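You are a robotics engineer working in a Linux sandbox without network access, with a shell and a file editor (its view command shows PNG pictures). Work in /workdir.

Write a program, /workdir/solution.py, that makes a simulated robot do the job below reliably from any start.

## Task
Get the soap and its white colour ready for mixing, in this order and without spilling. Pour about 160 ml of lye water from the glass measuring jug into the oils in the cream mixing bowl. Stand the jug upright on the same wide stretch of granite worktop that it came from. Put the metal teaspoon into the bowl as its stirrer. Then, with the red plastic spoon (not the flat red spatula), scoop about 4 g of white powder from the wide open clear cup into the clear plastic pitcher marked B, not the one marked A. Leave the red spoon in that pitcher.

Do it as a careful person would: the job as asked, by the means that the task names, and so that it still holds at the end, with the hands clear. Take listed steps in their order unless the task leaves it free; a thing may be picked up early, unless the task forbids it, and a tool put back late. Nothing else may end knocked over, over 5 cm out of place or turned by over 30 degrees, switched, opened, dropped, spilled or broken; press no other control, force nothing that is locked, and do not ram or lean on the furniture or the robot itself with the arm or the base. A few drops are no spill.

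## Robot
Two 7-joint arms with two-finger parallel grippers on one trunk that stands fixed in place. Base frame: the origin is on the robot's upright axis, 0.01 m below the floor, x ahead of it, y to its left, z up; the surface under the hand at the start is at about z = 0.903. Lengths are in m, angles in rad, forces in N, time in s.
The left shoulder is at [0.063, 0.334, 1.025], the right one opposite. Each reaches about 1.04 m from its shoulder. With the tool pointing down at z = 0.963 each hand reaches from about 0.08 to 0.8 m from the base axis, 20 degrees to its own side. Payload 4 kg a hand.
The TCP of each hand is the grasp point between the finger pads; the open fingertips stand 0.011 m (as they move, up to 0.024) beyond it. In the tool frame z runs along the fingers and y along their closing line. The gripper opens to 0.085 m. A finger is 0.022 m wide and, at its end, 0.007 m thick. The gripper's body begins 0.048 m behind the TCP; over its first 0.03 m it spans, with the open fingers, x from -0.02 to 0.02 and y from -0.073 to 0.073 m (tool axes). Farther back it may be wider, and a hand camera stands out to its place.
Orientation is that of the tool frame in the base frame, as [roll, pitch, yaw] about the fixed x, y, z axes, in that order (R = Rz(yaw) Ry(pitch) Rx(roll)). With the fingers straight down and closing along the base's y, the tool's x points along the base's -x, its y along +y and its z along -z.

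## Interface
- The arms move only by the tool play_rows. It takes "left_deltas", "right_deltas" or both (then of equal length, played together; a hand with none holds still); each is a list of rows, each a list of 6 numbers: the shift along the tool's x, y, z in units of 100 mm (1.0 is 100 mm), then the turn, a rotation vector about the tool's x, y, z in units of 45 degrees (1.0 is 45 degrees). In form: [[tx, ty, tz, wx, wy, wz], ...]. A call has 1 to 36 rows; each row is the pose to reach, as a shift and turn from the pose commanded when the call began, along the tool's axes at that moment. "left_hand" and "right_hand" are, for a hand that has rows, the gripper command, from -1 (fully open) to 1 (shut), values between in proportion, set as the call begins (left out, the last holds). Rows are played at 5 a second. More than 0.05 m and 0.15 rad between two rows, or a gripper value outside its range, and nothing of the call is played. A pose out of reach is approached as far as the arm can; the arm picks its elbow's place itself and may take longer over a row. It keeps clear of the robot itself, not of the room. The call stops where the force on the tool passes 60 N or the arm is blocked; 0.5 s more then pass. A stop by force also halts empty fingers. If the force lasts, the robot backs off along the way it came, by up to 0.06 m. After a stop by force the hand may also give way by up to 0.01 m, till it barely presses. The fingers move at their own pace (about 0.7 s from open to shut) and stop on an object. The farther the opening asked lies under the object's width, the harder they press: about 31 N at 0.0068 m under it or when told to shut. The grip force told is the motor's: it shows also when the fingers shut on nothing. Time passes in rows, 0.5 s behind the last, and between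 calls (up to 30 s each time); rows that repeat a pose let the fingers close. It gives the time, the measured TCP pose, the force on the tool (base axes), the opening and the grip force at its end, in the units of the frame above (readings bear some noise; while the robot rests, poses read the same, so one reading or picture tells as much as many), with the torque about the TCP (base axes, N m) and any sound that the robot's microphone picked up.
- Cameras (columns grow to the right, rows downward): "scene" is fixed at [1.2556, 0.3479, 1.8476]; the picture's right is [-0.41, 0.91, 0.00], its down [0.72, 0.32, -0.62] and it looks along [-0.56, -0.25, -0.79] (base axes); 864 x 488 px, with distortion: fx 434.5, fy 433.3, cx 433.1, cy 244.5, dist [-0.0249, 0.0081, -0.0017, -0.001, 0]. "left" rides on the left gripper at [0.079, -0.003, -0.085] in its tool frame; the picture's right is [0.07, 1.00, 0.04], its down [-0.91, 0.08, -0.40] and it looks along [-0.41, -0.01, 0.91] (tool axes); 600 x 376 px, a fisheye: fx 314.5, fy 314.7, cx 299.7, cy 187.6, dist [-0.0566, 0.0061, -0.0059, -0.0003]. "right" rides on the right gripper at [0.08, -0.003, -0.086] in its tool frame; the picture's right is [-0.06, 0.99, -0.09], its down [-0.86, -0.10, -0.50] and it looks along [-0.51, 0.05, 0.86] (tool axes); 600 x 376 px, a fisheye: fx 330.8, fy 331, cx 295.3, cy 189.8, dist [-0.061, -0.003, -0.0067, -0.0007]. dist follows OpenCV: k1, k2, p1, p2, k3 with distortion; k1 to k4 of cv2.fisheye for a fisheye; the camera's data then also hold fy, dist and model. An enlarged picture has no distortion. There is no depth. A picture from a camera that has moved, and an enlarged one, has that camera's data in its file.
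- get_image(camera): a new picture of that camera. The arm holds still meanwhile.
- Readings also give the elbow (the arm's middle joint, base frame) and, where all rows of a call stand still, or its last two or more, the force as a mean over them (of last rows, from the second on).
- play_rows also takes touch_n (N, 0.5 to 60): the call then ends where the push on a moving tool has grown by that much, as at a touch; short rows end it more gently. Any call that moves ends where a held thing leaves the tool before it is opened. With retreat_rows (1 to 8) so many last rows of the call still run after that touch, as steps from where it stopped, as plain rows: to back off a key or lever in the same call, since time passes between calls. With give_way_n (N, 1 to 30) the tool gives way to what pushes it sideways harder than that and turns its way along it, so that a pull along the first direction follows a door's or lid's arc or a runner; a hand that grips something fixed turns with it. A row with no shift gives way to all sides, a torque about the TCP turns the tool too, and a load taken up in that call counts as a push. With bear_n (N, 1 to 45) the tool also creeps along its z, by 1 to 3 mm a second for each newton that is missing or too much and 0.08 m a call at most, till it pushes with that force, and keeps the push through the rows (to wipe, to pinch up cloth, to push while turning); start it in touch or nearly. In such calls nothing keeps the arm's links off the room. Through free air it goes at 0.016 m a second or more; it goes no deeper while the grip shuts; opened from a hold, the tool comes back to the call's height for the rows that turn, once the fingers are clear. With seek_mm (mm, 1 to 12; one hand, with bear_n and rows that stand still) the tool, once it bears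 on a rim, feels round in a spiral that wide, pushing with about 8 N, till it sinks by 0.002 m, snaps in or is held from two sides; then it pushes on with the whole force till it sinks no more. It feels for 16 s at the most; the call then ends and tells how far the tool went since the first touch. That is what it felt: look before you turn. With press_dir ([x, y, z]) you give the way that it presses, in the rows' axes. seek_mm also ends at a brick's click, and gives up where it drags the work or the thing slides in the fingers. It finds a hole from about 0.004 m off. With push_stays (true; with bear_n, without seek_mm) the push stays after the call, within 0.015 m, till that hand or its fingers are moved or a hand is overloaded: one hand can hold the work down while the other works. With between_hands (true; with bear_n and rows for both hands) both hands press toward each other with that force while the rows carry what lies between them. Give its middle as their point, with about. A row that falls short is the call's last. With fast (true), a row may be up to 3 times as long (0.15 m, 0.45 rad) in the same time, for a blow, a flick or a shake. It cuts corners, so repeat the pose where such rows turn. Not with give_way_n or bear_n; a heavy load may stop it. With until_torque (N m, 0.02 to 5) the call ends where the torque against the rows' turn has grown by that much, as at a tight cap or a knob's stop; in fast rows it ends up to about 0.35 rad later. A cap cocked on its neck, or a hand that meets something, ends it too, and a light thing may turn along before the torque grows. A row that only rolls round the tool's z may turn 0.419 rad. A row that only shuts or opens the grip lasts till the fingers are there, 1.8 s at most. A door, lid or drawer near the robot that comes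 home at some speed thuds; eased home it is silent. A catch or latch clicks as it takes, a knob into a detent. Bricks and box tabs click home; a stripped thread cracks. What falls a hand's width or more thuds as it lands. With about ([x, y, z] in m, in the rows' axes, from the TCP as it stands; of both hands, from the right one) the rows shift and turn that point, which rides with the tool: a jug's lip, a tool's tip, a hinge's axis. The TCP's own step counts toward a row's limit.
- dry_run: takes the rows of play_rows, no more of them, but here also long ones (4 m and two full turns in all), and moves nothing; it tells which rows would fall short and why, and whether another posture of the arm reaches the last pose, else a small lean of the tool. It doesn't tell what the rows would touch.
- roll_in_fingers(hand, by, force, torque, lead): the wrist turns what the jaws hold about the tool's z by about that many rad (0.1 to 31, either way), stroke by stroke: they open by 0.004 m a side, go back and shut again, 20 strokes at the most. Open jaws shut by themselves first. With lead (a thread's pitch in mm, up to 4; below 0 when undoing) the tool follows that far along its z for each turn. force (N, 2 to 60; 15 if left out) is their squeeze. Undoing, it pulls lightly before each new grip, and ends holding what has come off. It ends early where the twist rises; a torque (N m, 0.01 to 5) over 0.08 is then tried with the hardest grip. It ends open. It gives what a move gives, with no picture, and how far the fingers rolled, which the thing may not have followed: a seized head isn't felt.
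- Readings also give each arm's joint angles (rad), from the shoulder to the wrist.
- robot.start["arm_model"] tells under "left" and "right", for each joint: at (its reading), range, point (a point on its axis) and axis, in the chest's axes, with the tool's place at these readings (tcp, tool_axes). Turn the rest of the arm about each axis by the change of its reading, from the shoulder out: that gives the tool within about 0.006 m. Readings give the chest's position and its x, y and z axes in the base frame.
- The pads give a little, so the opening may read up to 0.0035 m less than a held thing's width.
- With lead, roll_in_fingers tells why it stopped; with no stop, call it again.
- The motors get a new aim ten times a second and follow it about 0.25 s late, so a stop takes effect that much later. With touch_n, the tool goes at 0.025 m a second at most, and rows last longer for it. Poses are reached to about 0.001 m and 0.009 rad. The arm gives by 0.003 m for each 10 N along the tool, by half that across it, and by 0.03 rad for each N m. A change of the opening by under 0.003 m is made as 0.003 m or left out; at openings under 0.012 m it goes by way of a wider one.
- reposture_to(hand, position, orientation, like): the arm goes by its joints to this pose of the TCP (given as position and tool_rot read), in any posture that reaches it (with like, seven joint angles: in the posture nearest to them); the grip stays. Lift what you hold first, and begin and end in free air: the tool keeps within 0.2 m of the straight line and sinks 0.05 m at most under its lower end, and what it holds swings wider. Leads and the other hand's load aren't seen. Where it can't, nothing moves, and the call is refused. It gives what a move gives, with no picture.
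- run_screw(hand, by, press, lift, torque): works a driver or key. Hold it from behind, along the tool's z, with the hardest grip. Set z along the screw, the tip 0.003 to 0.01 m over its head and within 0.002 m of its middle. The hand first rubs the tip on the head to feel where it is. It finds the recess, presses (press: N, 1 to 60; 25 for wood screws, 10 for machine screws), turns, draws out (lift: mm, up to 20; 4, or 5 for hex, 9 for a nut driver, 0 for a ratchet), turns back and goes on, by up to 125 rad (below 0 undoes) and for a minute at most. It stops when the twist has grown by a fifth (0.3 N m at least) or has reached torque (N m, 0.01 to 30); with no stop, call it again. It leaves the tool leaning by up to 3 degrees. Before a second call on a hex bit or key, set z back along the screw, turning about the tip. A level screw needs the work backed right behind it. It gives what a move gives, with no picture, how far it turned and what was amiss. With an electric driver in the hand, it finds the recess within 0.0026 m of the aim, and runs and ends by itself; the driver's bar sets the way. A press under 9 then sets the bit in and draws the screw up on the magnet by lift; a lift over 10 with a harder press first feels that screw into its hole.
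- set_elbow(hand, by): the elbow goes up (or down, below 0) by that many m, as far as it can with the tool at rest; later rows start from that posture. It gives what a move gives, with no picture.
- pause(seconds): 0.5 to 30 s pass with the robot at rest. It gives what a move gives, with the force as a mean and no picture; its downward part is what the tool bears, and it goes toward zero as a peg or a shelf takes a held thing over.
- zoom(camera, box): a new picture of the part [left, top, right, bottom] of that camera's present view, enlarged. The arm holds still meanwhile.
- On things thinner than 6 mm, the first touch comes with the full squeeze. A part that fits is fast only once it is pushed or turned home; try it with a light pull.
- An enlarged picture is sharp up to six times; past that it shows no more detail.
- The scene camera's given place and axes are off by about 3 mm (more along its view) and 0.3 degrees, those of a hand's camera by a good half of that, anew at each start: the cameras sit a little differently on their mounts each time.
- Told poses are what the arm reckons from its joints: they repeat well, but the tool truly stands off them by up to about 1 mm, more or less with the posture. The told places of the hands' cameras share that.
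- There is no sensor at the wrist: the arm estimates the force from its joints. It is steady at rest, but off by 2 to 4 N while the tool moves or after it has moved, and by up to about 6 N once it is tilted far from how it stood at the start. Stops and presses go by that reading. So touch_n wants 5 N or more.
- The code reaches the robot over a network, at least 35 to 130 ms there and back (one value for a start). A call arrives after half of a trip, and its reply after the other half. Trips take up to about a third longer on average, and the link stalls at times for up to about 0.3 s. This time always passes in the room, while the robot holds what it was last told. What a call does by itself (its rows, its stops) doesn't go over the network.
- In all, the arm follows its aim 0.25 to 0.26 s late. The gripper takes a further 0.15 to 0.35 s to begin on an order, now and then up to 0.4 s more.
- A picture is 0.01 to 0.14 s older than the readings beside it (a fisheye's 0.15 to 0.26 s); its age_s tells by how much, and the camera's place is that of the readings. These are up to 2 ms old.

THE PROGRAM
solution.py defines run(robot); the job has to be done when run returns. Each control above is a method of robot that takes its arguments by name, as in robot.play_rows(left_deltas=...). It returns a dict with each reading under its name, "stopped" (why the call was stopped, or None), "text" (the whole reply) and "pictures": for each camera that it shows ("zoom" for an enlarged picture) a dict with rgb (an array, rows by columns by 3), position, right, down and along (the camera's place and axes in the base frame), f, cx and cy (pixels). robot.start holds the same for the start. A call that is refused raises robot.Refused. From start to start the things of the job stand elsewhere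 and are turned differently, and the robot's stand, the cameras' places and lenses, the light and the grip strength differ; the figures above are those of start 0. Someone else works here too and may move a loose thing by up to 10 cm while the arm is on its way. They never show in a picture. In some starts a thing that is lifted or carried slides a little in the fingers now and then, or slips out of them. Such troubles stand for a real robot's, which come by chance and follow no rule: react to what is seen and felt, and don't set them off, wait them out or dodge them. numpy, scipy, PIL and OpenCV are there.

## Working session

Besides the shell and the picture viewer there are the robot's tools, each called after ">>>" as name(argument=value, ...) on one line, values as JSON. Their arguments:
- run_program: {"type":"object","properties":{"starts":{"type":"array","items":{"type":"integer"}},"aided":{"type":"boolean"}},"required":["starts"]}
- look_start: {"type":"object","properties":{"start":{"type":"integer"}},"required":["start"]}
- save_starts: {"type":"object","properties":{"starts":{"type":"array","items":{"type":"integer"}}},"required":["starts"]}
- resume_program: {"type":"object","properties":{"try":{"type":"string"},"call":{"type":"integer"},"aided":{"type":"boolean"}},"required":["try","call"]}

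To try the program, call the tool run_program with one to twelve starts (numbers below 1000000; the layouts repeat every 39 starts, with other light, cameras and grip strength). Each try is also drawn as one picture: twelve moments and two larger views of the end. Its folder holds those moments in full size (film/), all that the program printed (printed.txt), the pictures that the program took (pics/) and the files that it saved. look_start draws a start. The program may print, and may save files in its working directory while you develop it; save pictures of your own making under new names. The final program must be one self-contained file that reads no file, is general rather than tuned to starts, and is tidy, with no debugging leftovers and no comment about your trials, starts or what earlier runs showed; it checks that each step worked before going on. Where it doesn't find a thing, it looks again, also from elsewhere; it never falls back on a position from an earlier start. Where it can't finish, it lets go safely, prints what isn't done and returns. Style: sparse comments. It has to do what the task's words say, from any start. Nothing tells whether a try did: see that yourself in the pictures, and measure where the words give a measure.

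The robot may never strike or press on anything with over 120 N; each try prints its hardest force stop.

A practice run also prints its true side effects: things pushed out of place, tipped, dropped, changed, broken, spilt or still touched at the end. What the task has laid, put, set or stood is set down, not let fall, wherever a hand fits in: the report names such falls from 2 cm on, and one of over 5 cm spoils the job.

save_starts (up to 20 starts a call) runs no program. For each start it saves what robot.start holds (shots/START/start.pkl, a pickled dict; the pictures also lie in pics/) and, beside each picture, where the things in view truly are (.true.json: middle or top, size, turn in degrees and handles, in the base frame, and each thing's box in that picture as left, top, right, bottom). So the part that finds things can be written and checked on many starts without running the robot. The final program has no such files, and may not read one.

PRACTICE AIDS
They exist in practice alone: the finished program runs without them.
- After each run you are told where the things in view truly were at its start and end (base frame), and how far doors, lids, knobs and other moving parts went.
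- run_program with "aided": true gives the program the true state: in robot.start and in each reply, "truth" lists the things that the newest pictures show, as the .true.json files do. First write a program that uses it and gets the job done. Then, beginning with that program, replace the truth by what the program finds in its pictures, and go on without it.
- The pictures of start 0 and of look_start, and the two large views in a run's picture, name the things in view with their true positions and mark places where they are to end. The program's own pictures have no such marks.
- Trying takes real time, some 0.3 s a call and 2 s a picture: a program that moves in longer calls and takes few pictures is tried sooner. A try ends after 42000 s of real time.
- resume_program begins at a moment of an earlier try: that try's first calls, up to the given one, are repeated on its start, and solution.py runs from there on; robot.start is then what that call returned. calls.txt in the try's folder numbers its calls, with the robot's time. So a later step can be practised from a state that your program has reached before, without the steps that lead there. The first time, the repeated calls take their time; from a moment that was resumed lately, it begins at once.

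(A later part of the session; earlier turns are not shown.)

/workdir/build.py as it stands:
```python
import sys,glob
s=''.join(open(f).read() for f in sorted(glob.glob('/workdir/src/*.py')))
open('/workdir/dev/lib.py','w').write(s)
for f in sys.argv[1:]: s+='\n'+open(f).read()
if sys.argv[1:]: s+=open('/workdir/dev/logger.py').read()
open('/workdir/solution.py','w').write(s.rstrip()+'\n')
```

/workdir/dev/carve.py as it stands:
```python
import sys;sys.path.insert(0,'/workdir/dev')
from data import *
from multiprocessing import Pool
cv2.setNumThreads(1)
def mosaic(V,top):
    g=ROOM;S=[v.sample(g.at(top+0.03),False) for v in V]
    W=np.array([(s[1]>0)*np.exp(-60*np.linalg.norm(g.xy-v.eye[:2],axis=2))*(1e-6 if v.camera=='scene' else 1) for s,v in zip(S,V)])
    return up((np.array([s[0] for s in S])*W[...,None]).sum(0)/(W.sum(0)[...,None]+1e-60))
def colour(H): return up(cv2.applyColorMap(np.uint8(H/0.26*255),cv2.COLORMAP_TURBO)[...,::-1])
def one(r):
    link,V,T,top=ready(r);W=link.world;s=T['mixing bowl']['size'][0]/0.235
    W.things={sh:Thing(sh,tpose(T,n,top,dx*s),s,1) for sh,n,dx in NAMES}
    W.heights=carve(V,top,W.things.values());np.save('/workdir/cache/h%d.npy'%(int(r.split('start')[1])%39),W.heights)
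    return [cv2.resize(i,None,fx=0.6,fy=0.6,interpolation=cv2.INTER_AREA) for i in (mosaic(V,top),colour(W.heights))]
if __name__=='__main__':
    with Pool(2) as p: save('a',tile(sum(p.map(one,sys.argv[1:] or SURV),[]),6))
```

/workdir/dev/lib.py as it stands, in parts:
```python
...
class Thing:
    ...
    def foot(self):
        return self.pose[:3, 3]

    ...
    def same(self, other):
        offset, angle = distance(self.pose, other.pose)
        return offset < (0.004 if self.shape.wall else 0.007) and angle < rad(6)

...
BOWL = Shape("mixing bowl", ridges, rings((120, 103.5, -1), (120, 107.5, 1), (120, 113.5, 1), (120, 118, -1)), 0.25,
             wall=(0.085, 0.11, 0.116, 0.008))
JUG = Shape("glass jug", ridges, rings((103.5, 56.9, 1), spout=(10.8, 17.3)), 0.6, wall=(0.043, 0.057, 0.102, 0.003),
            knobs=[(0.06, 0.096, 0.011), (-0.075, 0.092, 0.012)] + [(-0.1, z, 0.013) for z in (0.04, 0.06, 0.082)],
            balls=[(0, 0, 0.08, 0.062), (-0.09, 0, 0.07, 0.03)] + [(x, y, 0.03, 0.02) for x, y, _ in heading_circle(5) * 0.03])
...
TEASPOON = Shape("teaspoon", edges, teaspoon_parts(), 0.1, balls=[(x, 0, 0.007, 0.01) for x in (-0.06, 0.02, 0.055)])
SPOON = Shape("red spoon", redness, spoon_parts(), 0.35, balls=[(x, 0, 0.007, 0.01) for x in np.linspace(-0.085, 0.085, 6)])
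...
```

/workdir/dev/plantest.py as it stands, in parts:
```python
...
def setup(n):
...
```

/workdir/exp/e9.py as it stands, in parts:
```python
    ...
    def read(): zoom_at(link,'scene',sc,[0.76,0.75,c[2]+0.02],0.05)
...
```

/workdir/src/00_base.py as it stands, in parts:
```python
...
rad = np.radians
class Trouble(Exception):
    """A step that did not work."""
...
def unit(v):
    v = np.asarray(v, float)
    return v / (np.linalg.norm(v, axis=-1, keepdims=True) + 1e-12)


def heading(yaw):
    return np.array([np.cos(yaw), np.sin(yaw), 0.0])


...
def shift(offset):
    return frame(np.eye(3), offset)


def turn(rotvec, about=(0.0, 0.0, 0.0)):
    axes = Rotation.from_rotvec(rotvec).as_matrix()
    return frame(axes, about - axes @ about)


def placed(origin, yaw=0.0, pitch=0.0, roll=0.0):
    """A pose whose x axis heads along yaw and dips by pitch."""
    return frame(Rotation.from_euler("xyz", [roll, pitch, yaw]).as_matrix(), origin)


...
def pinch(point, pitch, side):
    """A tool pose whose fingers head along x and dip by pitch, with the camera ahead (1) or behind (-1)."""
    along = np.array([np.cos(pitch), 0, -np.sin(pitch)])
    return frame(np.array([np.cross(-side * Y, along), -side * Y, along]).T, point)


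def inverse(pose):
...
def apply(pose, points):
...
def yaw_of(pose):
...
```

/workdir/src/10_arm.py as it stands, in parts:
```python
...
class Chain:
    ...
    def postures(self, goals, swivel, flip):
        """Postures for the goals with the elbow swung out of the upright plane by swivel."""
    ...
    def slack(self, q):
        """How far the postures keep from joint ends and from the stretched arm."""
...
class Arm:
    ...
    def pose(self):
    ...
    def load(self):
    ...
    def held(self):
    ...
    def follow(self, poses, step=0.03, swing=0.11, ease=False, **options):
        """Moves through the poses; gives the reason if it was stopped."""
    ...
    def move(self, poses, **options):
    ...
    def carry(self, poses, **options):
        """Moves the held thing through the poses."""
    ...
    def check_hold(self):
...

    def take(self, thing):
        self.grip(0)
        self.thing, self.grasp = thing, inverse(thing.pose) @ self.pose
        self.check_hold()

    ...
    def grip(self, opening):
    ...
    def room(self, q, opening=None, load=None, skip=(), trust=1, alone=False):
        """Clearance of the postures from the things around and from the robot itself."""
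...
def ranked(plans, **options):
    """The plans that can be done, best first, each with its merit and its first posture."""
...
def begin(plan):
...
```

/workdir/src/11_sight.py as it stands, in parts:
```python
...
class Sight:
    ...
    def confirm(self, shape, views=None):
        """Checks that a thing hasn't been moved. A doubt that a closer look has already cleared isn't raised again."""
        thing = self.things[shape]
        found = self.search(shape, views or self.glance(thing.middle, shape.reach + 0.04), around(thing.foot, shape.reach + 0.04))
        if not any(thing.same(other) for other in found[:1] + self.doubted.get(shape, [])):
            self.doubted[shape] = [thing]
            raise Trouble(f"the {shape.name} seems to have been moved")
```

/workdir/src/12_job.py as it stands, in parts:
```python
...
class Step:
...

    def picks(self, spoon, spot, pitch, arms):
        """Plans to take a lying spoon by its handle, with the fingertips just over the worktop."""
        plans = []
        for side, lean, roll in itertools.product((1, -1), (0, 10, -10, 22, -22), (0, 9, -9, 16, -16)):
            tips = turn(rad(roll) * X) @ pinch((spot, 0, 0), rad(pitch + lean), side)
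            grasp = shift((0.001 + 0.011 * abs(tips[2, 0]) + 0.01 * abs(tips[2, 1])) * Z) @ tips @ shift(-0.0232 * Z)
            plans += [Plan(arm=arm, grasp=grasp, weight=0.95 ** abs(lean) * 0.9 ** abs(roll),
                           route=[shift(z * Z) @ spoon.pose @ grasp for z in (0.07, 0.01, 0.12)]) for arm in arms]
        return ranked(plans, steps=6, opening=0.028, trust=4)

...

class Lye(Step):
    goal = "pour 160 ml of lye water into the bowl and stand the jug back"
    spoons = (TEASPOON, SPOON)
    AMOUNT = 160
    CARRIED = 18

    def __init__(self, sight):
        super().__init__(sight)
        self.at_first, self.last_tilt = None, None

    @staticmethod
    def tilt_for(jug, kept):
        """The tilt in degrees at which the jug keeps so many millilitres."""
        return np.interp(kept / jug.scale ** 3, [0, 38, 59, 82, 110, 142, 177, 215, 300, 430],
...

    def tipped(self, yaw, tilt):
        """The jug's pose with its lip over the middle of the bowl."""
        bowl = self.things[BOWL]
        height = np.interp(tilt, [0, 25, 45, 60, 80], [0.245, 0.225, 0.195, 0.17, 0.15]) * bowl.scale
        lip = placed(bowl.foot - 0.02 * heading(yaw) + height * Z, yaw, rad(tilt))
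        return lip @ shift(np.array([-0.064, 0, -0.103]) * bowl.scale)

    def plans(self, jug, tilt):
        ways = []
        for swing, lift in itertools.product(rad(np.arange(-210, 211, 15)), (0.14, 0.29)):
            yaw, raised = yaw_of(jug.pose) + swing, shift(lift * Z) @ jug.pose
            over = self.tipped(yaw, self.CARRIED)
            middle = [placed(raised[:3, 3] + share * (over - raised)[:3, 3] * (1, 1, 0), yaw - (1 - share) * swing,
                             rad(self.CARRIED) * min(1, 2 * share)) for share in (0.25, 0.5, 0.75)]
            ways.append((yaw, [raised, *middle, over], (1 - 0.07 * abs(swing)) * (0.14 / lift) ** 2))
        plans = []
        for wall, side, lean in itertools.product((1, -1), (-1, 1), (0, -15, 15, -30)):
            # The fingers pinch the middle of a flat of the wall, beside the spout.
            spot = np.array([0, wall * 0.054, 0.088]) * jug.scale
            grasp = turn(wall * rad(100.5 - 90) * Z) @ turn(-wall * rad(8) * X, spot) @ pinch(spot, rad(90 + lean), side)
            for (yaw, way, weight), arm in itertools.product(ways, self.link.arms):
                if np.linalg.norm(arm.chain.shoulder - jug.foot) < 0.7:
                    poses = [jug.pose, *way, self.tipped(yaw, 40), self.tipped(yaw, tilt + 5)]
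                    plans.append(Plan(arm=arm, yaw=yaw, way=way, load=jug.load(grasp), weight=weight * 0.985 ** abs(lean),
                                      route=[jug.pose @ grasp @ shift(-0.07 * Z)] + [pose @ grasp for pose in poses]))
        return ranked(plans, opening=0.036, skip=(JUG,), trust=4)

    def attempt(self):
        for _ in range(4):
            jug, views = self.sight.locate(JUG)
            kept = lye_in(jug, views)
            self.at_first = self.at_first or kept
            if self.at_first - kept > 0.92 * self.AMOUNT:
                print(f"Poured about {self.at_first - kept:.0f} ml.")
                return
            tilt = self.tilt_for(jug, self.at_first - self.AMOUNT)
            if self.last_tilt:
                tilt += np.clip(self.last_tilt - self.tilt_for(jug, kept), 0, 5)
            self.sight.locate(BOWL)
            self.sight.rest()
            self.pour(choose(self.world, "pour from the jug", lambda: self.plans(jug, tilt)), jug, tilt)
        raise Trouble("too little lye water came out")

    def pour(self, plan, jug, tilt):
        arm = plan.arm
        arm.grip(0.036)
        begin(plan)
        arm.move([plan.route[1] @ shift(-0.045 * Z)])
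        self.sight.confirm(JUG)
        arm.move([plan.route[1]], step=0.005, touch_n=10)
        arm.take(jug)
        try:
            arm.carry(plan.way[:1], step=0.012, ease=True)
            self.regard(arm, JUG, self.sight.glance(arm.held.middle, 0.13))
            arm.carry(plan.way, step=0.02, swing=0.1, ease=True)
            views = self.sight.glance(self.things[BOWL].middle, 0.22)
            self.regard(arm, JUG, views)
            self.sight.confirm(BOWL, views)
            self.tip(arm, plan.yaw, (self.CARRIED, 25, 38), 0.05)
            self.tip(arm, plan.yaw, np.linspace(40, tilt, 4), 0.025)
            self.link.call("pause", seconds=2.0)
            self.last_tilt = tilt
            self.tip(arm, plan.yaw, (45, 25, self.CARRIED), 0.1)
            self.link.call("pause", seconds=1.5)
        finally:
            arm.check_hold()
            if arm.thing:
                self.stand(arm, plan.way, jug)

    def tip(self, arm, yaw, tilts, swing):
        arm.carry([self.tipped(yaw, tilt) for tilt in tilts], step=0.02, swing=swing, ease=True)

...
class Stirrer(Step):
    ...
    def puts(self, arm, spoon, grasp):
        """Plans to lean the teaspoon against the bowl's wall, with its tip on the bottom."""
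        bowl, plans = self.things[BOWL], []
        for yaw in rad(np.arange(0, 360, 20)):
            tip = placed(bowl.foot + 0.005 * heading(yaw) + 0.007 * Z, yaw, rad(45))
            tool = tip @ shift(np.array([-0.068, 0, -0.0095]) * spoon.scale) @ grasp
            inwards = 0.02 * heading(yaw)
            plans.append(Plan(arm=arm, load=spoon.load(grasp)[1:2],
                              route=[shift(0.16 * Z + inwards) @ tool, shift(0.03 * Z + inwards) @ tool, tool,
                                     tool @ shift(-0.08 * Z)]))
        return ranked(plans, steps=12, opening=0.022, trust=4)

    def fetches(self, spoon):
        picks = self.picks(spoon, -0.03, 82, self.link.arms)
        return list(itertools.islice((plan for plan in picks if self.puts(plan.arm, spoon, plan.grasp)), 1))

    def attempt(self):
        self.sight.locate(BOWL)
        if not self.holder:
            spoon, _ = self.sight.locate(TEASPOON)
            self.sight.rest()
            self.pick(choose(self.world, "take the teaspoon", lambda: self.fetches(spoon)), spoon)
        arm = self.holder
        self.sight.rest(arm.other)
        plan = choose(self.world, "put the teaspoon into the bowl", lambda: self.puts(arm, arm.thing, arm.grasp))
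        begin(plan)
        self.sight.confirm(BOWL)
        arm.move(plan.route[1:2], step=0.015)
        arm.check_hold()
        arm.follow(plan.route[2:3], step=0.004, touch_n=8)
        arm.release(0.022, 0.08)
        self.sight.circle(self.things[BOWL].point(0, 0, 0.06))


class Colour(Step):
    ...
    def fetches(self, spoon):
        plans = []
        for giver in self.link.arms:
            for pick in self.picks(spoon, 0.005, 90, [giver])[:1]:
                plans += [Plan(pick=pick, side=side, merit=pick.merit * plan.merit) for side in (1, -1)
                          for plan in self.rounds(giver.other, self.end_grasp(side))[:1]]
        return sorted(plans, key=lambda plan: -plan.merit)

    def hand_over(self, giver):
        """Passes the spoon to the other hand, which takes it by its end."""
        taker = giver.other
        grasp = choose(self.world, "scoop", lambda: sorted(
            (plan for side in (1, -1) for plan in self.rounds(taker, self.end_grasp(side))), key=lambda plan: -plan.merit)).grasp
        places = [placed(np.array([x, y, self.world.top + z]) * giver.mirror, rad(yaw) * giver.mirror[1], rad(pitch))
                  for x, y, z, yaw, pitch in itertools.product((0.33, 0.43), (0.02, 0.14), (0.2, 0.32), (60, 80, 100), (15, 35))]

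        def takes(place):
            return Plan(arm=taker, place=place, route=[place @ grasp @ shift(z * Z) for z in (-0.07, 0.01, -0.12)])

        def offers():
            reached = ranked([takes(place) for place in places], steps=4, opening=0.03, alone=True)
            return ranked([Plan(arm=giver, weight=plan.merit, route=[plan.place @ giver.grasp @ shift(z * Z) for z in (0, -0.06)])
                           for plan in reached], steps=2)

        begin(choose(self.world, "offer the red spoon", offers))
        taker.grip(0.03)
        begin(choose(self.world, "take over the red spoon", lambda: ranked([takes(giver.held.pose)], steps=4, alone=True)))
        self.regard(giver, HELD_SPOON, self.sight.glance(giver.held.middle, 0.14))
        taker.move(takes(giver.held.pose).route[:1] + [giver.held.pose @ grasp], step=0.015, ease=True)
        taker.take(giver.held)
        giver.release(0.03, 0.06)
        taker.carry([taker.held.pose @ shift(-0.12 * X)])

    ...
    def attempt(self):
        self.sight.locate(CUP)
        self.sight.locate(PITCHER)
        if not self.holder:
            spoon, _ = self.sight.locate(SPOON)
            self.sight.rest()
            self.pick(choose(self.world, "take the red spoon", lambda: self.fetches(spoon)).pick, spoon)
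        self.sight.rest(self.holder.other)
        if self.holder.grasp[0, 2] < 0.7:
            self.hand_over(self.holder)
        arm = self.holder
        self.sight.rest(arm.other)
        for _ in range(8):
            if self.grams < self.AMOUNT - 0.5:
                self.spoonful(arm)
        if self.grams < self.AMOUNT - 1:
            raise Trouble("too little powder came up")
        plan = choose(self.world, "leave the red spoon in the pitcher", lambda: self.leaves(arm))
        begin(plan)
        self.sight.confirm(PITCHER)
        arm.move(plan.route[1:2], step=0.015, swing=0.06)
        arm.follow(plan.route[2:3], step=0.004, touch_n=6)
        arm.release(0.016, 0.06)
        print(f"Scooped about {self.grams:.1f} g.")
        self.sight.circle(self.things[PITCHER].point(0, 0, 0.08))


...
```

```bash
cd /workdir && cat > /tmp/t.py <<'E'
import sys;sys.path.insert(0,'/workdir/dev')
from plantest import *
np.set_printoptions(precision=2)
for n,sh in ((0,JUG),(29,JUG),(18,SPOON),(0,SPOON),(20,SPOON),(24,SPOON),(5,TEASPOON),(12,TEASPOON),(26,TEASPOON),(1,TEASPOON)):
    S,_=setup(n);t=S.world.things[sh];print(n,sh.name,t.foot,np.degrees(yaw_of(t.pose)).round(),'bowl',S.world.things[BOWL].foot)
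    arm=S.link.right if t.foot[1]<0 else S.link.left
    for z in ((0.09,0.23) if sh is JUG else (0.03,0.14)):
        P=np.array([t.pose@pinch([0,0,z],rad(90),1)]*5);q,e=arm.chain.postures(P,np.array([-1.2,-.6,0,.6,1.2]),np.ones(5))
        print('   ',z,q[2],'slack',arm.chain.slack(q),'room',arm.room(q,opening=0.028,skip=(JUG,),trust=4))
print(arm.chain.low,arm.chain.high)
E
python3 /tmp/t.py
```

```text
0 glass jug [ 0.36 -0.42  0.9 ] 67.0 bowl [ 0.57 -0.11  0.9 ]
    0.09 [-0.28  0.07  0.01  1.96 -0.    1.1   1.46] slack [0.48 0.59 0.57 0.54 0.48] room [-0.01 -0.01 -0.01 -0.01 -0.01]
    0.23 [-0.28 -0.01  0.01  1.59 -0.    1.56  1.46] slack [0.17 0.4  0.48 0.4  0.17] room [0.05 0.05 0.05 0.05 0.05]
29 glass jug [ 0.48 -0.34  0.91] -152.0 bowl [0.69 0.13 0.91]
    0.09 [-0.02  0.3   0.    1.65 -0.    1.19 -2.62] slack [ 0.39  0.73  0.43 -0.09  0.28] room [0.17 0.18 0.2  0.19 0.15]
    0.23 [-0.02  0.24  0.    1.27 -0.    1.63 -2.62] slack [0.1  0.34 0.42 0.02 0.12] room [0.16 0.17 0.18 0.16 0.12]
18 red spoon [0.41 0.03 0.89] 95.0 bowl [0.57 0.01 0.89]
    0.03 [ 0.71  0.5   0.    1.63 -0.    1.01 -2.37] slack [0.01 0.16 0.69 0.87 0.52] room [-0.11 -0.11 -0.11 -0.11 -0.11]
    0.14 [ 0.71  0.39  0.    1.42 -0.    1.33 -2.37] slack [-0.14  0.25  0.69  0.61  0.3 ] room [ 0.05  0.05  0.05  0.05 -0.  ]
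0 red spoon [ 0.19 -0.4   0.9 ] 87.0 bowl [ 0.57 -0.11  0.9 ]
    0.03 [-0.49 -0.24  0.02  2.47  0.01  0.92  2.03] slack [0.07 0.08 0.06 0.04 0.04] room [0.   0.01 0.01 0.01 0.01]
    0.14 [-0.48 -0.39  0.02  2.16  0.01  1.37  2.02] slack [-0.08  0.39  0.37  0.36  0.36] room [0.02 0.03 0.04 0.03 0.01]
20 red spoon [ 0.41 -0.07  0.91] 76.0 bowl [ 0.6  -0.07  0.91]
    0.03 [ 0.63  0.41  0.    1.69 -0.    1.05  0.7 ] slack [0.48 0.82 0.84 0.85 0.1 ] room [-0.01 -0.01 -0.01 -0.01 -0.01]
    0.14 [ 0.63  0.32  0.    1.45 -0.    1.37  0.7 ] slack [0.27 0.57 0.67 0.56 0.1 ] room [0.   0.07 0.14 0.14 0.11]
24 red spoon [0.41 0.   0.89] -165.0 bowl [ 0.63 -0.07  0.89]
    0.03 [ 0.75  0.51  0.    1.6  -0.    1.03  2.13] slack [0.52 0.86 0.93 0.41 0.07] room [ 0.04  0.04  0.04  0.04 -0.01]
    0.14 [ 0.75  0.42  0.    1.38 -0.    1.35  2.13] slack [-0.07  0.59  0.69  0.51  0.16] room [ 0.21  0.21  0.18  0.05 -0.01]
5 teaspoon [0.43 0.3  0.89] -121.0 bowl [ 0.61 -0.07  0.89]
    0.03 [ 0.09  0.3   0.    1.94 -0.    0.9   2.02] slack [ 0.56  0.61  0.59  0.4  -0.02] room [0.02 0.02 0.02 0.02 0.02]
    0.14 [ 0.09  0.17  0.01  1.72 -0.    1.25  2.02] slack [0.38 0.67 0.79 0.53 0.1 ] room [0.06 0.06 0.06 0.06 0.06]
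12 teaspoon [0.4  0.15 0.88] 123.0 bowl [ 0.59 -0.01  0.88]
    0.03 [ 0.48  0.35  0.    1.91 -0.    0.89 -2.62] slack [0.33 0.03 0.43 0.6  0.57] room [0.04 0.04 0.04 0.04 0.03]
    0.14 [ 0.48  0.22  0.    1.69 -0.    1.23 -2.62] slack [ 0.3  -0.09  0.43  0.7   0.37] room [0.14 0.18 0.19 0.07 0.01]
26 teaspoon [0.28 0.19 0.89] -49.0 bowl [ 0.55 -0.    0.89]
    0.03 [ 0.56  0.08  0.01  2.25 -0.    0.81  0.3 ] slack [0.25 0.25 0.28 0.31 0.3 ] room [ 0.04  0.04  0.04  0.04 -0.07]
    0.14 [ 0.57 -0.08  0.01  2.    0.    1.22  0.3 ] slack [0.42 0.51 0.53 0.56 0.43] room [ 0.09  0.11  0.12  0.09 -0.06]
1 teaspoon [0.65 0.24 0.9 ] -158.0 bowl [ 0.68 -0.11  0.9 ]
    0.03 [ 0.15  0.77 -0.    1.1  -0.    1.28  2.6 ] slack [ 0.41  0.67  0.45  0.1  -0.03] room [0.04 0.04 0.04 0.04 0.04]
    0.14 [ 0.15  0.72  0.    0.83 -0.    1.59  2.6 ] slack [ 0.2   0.38  0.45  0.19 -0.01] room [0.17 0.17 0.17 0.17 0.17]
[-3.05 -2.2  -3.05  0.03 -3.05 -2.04 -3.05] [3.05 2.2  3.05 2.53 3.05 2.04 3.05]
```

```bash
cd /workdir && python3 - <<'E'
s=open('src/12_job.py').read()
a=s.index('    def picks(');b=s.index('class Lye')
s=s[:a]+'''    def picks(self, spoon, spots, pitch, arms):
        """Plans to take a lying spoon at one of the spots on its handle, with the fingertips just over the worktop."""
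        plans = []
        for spot, side, lean, roll in itertools.product(spots, (1, -1), (0, 10, -10, 22, -22), (0, 8, -8, 15, -15)):
            tips = pinch((spot, 0, 0.001 + 0.011 * abs(np.cos(rad(pitch + lean)))), rad(pitch + lean), side)
            grasp = tips @ shift(-0.0237 * Z)
            tool = shift(0.016 * abs(rad(roll)) * Z) @ turn(rad(roll) * X) @ grasp
            weight = 0.95 ** abs(lean) * 0.9 ** abs(roll) * (1 - 10 * abs(spot - spots[0]))
            plans += [Plan(arm=arm, spot=spot, grasp=grasp, tool=tool, weight=weight,
                           route=[shift(z * Z) @ spoon.pose @ tool for z in (0.08, 0.01)]) for arm in arms]
        return ranked(plans, steps=3, opening=0.018, trust=4)

    def pick(self, plan, shape):
        arm = plan.arm
        arm.grip(0.018)
        begin(plan)
        arm.move([shift(0.02 * Z) @ plan.route[-1]], step=0.015)
        spoon = self.sight.confirm(shape)
        goal = spoon.pose @ plan.tool
        arm.move([shift(z * Z) @ goal for z in (0.02, 0.007)], step=0.005, touch_n=12)
        touched = arm.follow([shift(-0.007 * Z) @ goal], step=0.001, touch_n=5)
        rise = arm.pose[2, 3] + 0.0007 - 0.005 * abs(goal[2, 1]) - goal[2, 3]
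        arm.move([shift(np.clip(rise if touched else 0, -0.003, 0.002) * Z) @ goal])
        arm.take(spoon, plan.grasp)
        arm.move([shift(0.08 * Z) @ goal], step=0.012, ease=True)
        arm.check_hold()


'''+s[b:]
s=s.replace("self.fetches(spoon)), spoon)","self.fetches(spoon)), TEASPOON)").replace(".pick, spoon)",".pick, SPOON)")
s=s.replace("self.picks(spoon, -0.03, 82, self.link.arms)","self.picks(spoon, (-0.03, -0.017, -0.042), 82, self.link.arms)")
s=s.replace("self.picks(spoon, 0.005, 90, [giver])","self.picks(spoon, (0.005, 0.035, -0.025), 90, [giver])")
s=s.replace('''        for yaw in rad(np.arange(0, 360, 20)):
            tip = placed(bowl.foot + 0.005 * heading(yaw) + 0.007 * Z, yaw, rad(45))
''','''        pitch = np.arcsin(0.07 / (0.068 - apply(grasp, 0.024 * Z)[0]))  # keeps the fingertips dry
        ahead = (0.1365 * np.cos(pitch) + 0.0095 * np.sin(pitch) - 0.0985) * bowl.scale
        for yaw in rad(np.arange(0, 360, 20)):
            tip = placed(bowl.foot + ahead * heading(yaw) + 0.007 * Z, yaw, pitch)
''').replace("Plan(arm=arm, spot=spot, grasp=grasp, tool","Plan(arm=arm, grasp=grasp, tool")
a=s.index('    def tipped(');b=s.index('    def attempt(self):\n        for _ in range(4)')
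s=s[:a]+'''    def tipped(self, spot, yaw, tilt):
        """The jug's pose when it is tilted by so many degrees to pour onto a spot of the bowl's bottom."""
        scale = self.things[BOWL].scale
        height = np.interp(tilt, [0, 25, 45, 60, 80], [0.245, 0.225, 0.195, 0.17, 0.15]) * scale
        lip = placed(spot - 0.02 * heading(yaw) + height * Z, yaw, rad(tilt))
        return lip @ shift(np.array([-0.064, 0, -0.103]) * scale)

    def ways(self, arm, jug):
        """Ways for the jug to the bowl. For a bowl far off it goes more tilted, and pours on the near side."""
        bowl = self.things[BOWL].foot
        for swing, (lift, tilt, nearer, weight) in itertools.product(
                rad(np.arange(-270, 271, 15)), [(0.14, 18, 0, 1), (0.14, 30, 0.035, 0.4), (0.29, 18, 0, 0.2)]):
            yaw, raised = yaw_of(jug.pose) + swing, shift(lift * Z) @ jug.pose
            spot = bowl + nearer * unit((arm.chain.shoulder - bowl) * (1, 1, 0))
            over = self.tipped(spot, yaw, tilt)
            middle = [placed(raised[:3, 3] + share * (over - raised)[:3, 3] * (1, 1, lift < 0.2), yaw - (1 - share) * swing,
                             rad(tilt) * min(1, 1.5 * share)) for share in (0.25, 0.5, 0.75)]
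            yield Plan(arm=arm, spot=spot, yaw=yaw, tilt=tilt, way=[raised, *middle, over], weight=weight * (1 - 0.07 * abs(swing)))

    def plans(self, jug, tilt):
        ways = [way for arm in self.link.arms if np.linalg.norm(arm.chain.shoulder - jug.foot) < 0.7
                for way in self.ways(arm, jug)]
        plans = []
        for wall, side, lean in itertools.product((1, -1), (-1, 1), (0, -15, 15, -30)):
            # The fingers pinch the middle of a flat of the wall, a little behind its side.
            spot = np.array([0, wall * 0.054, 0.088]) * jug.scale
            grasp = turn(wall * rad(10.5) * Z) @ turn(-wall * rad(8) * X, spot) @ pinch(spot, rad(90 + lean), side)
            for plan in map(copy.copy, ways):
                poses = [jug.pose, *plan.way] + [self.tipped(plan.spot, plan.yaw, angle) for angle in (40, tilt + 5)]
                plan.route = [jug.pose @ grasp @ shift(-0.07 * Z)] + [pose @ grasp for pose in poses]
                plan.grasp, plan.load, plan.weight = grasp, jug.load(grasp), plan.weight * 0.985 ** abs(lean)
                plans.append(plan)
        return ranked(plans, opening=0.036, skip=(JUG,), trust=4)

'''+s[b:]
s=s.replace("    CARRIED = 18\n","").replace("self.CARRIED","plan.tilt").replace("self.tip(arm, plan.yaw, ","self.tip(plan, ").replace("(plan.tilt, 25, 38)","(plan.tilt, 31, 38)").replace("(45, 25, plan.tilt)","(45, 31, plan.tilt)")
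s=s.replace('''    def tip(self, arm, yaw, tilts, swing):
        arm.carry([self.tipped(yaw, tilt)''','''    def tip(self, plan, tilts, swing):
        plan.arm.carry([self.tipped(plan.spot, plan.yaw, tilt)''')
s=s.replace("arm.take(jug)","arm.take(jug, plan.grasp)").replace("taker.take(giver.held)","taker.take(giver.thing, grasp)")
s=s.replace('''        def takes(place):
            return Plan(arm=taker, place=place, route=[place @ grasp @ shift(z * Z) for z in (-0.07, 0.01, -0.12)])
''','''        def takes(place, depths):
            return Plan(arm=taker, place=place, route=[place @ grasp @ shift(z * Z) for z in depths])
''').replace("takes(place) for place","takes(place, (-0.07, 0.02, -0.12)) for place")
s=s.replace("ranked([takes(giver.held.pose)], steps=4, alone=True)","ranked([takes(giver.held.pose, (-0.07, -0.02, -0.12))], steps=4)")
s=s.replace("taker.move(takes(giver.held.pose).route[:1] + [giver.held.pose @ grasp], step","taker.move(takes(giver.held.pose, (-0.06, 0)).route, step")
open('src/12_job.py','w').write(s)
s=open('src/10_arm.py').read()
s=s.replace('''    def take(self, thing):
        self.grip(0)
        self.thing, self.grasp = thing, inverse(thing.pose) @ self.pose
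''','''    def take(self, thing, grasp):
        self.grip(0)
        self.thing, self.grasp = thing, grasp
''');open('src/10_arm.py','w').write(s)
s=open('src/11_sight.py').read()
a=s.index('        if not any(thing.same')
s=s[:a]+'''        for other in found[:1] + self.doubted.get(shape, []):
            if thing.same(other):
                return other if other in found else thing
        self.doubted[shape] = [thing]
        raise Trouble(f"the {shape.name} seems to have been moved")
''';open('src/11_sight.py','w').write(s)
E
python3 build.py; export OPENBLAS_NUM_THREADS=1; python3 dev/plantest.py abc 0 1 5 9 12 18 20 24 26 29 2>&1 | tail; python3 dev/carve.py runs/014_start39 runs/014_start44 runs/013_start16
```

```text
 0* | XXXX there is no way to pour SHARE0.6 3s | r 0.91 w1.00 put 0.95 0s | r 0.27 w0.70 round 0.52 leave 0.76 3s
 1* | r 0.90 yaw -75 lean  1 cam 1 4s | l 0.65 w0.87 put 0.15 0s | l 0.93 w1.00 round 0.67 leave 0.67 4s
 5* | r 0.84 yaw -65 lean  1 cam 1 3s | l 0.20 w0.37 put 0.09 0s | r 0.79 w1.00 round 0.53 leave 0.88 3s
 9* | r 0.74 yaw 162 lean  1 cam 1 4s | l 0.04 w0.12 put 0.27 2s | l 0.93 w1.00 round 0.67 leave 0.76 3s
12  | r 0.93 yaw 169 lean  1 cam-1 6s | r 0.29 w0.38 put 0.92 1s | l 0.94 w1.00 round 0.63 leave 0.87 3s
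18  | r 0.95 yaw-179 lean  1 cam-1 6s | l 0.57 w1.00 put 0.95 0s | l 0.12 w0.23 round 0.56 leave 0.48 3s
20* | r 0.96 yaw 177 lean  1 cam-1 5s | l 0.90 w1.00 put 0.94 0s | l 0.41 w0.70 round 0.65 leave 0.89 3s
24* | r 0.86 yaw -72 lean  1 cam 1 8s | l 0.75 w0.88 put 0.85 0s | l 0.48 w0.70 round 0.63 leave 0.34 3s
26  | r 0.72 yaw -92 lean  1 cam 1 4s | r 0.55 w0.60 put 0.20 0s | l 0.67 w1.00 round 0.68 leave 0.85 3s
29  | r 0.30 yaw-167 lean-13 cam-1 3s | l 0.85 w1.00 put 0.95 0s | l 0.66 w0.70 round 0.71 leave 0.90 2s
```

View /workdir/v/a.png

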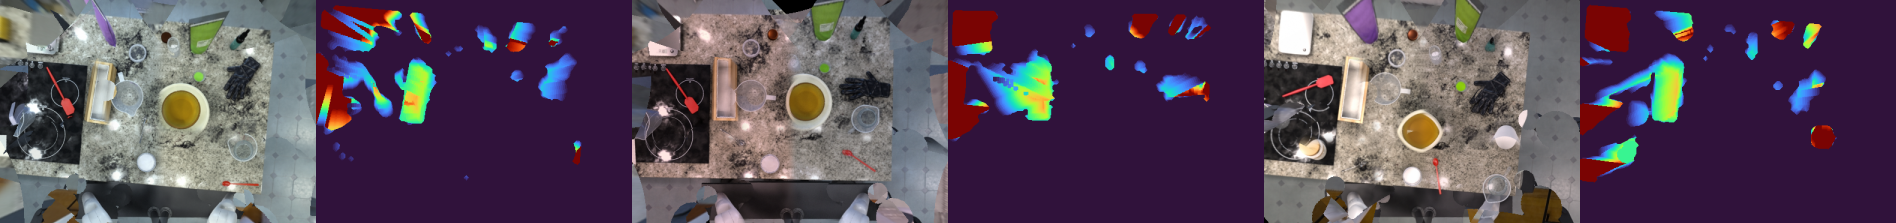

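```bash
cd /workdir && wc -l src/*.py dev/*.py && ls runs | tail -20
```

```text
   109 src/00_base.py
   156 src/05_view.py
    63 src/06_worktop.py
   254 src/07_things.py
    92 src/08_world.py
    29 src/09_amounts.py
   343 src/10_arm.py
   140 src/11_sight.py
   385 src/12_job.py
    16 dev/carve.py
    66 dev/common.py
    35 dev/data.py
    31 dev/fake.py
    24 dev/feas.py
    20 dev/findtest.py
  1571 dev/lib.py
    36 dev/logger.py
     9 dev/pics.py
    40 dev/plantest.py
     8 dev/prep.py
    17 dev/teatest.py
  3444 total
014_start39
014_start40
014_start41
014_start44
014_start48
014_start50
014_start52
014_start53
014_start56
014_start58
014_start59
014_start63
015_start38
016_start26
017_start26
018_start26
019_start26
020_start26
021_start26
021_start65
```

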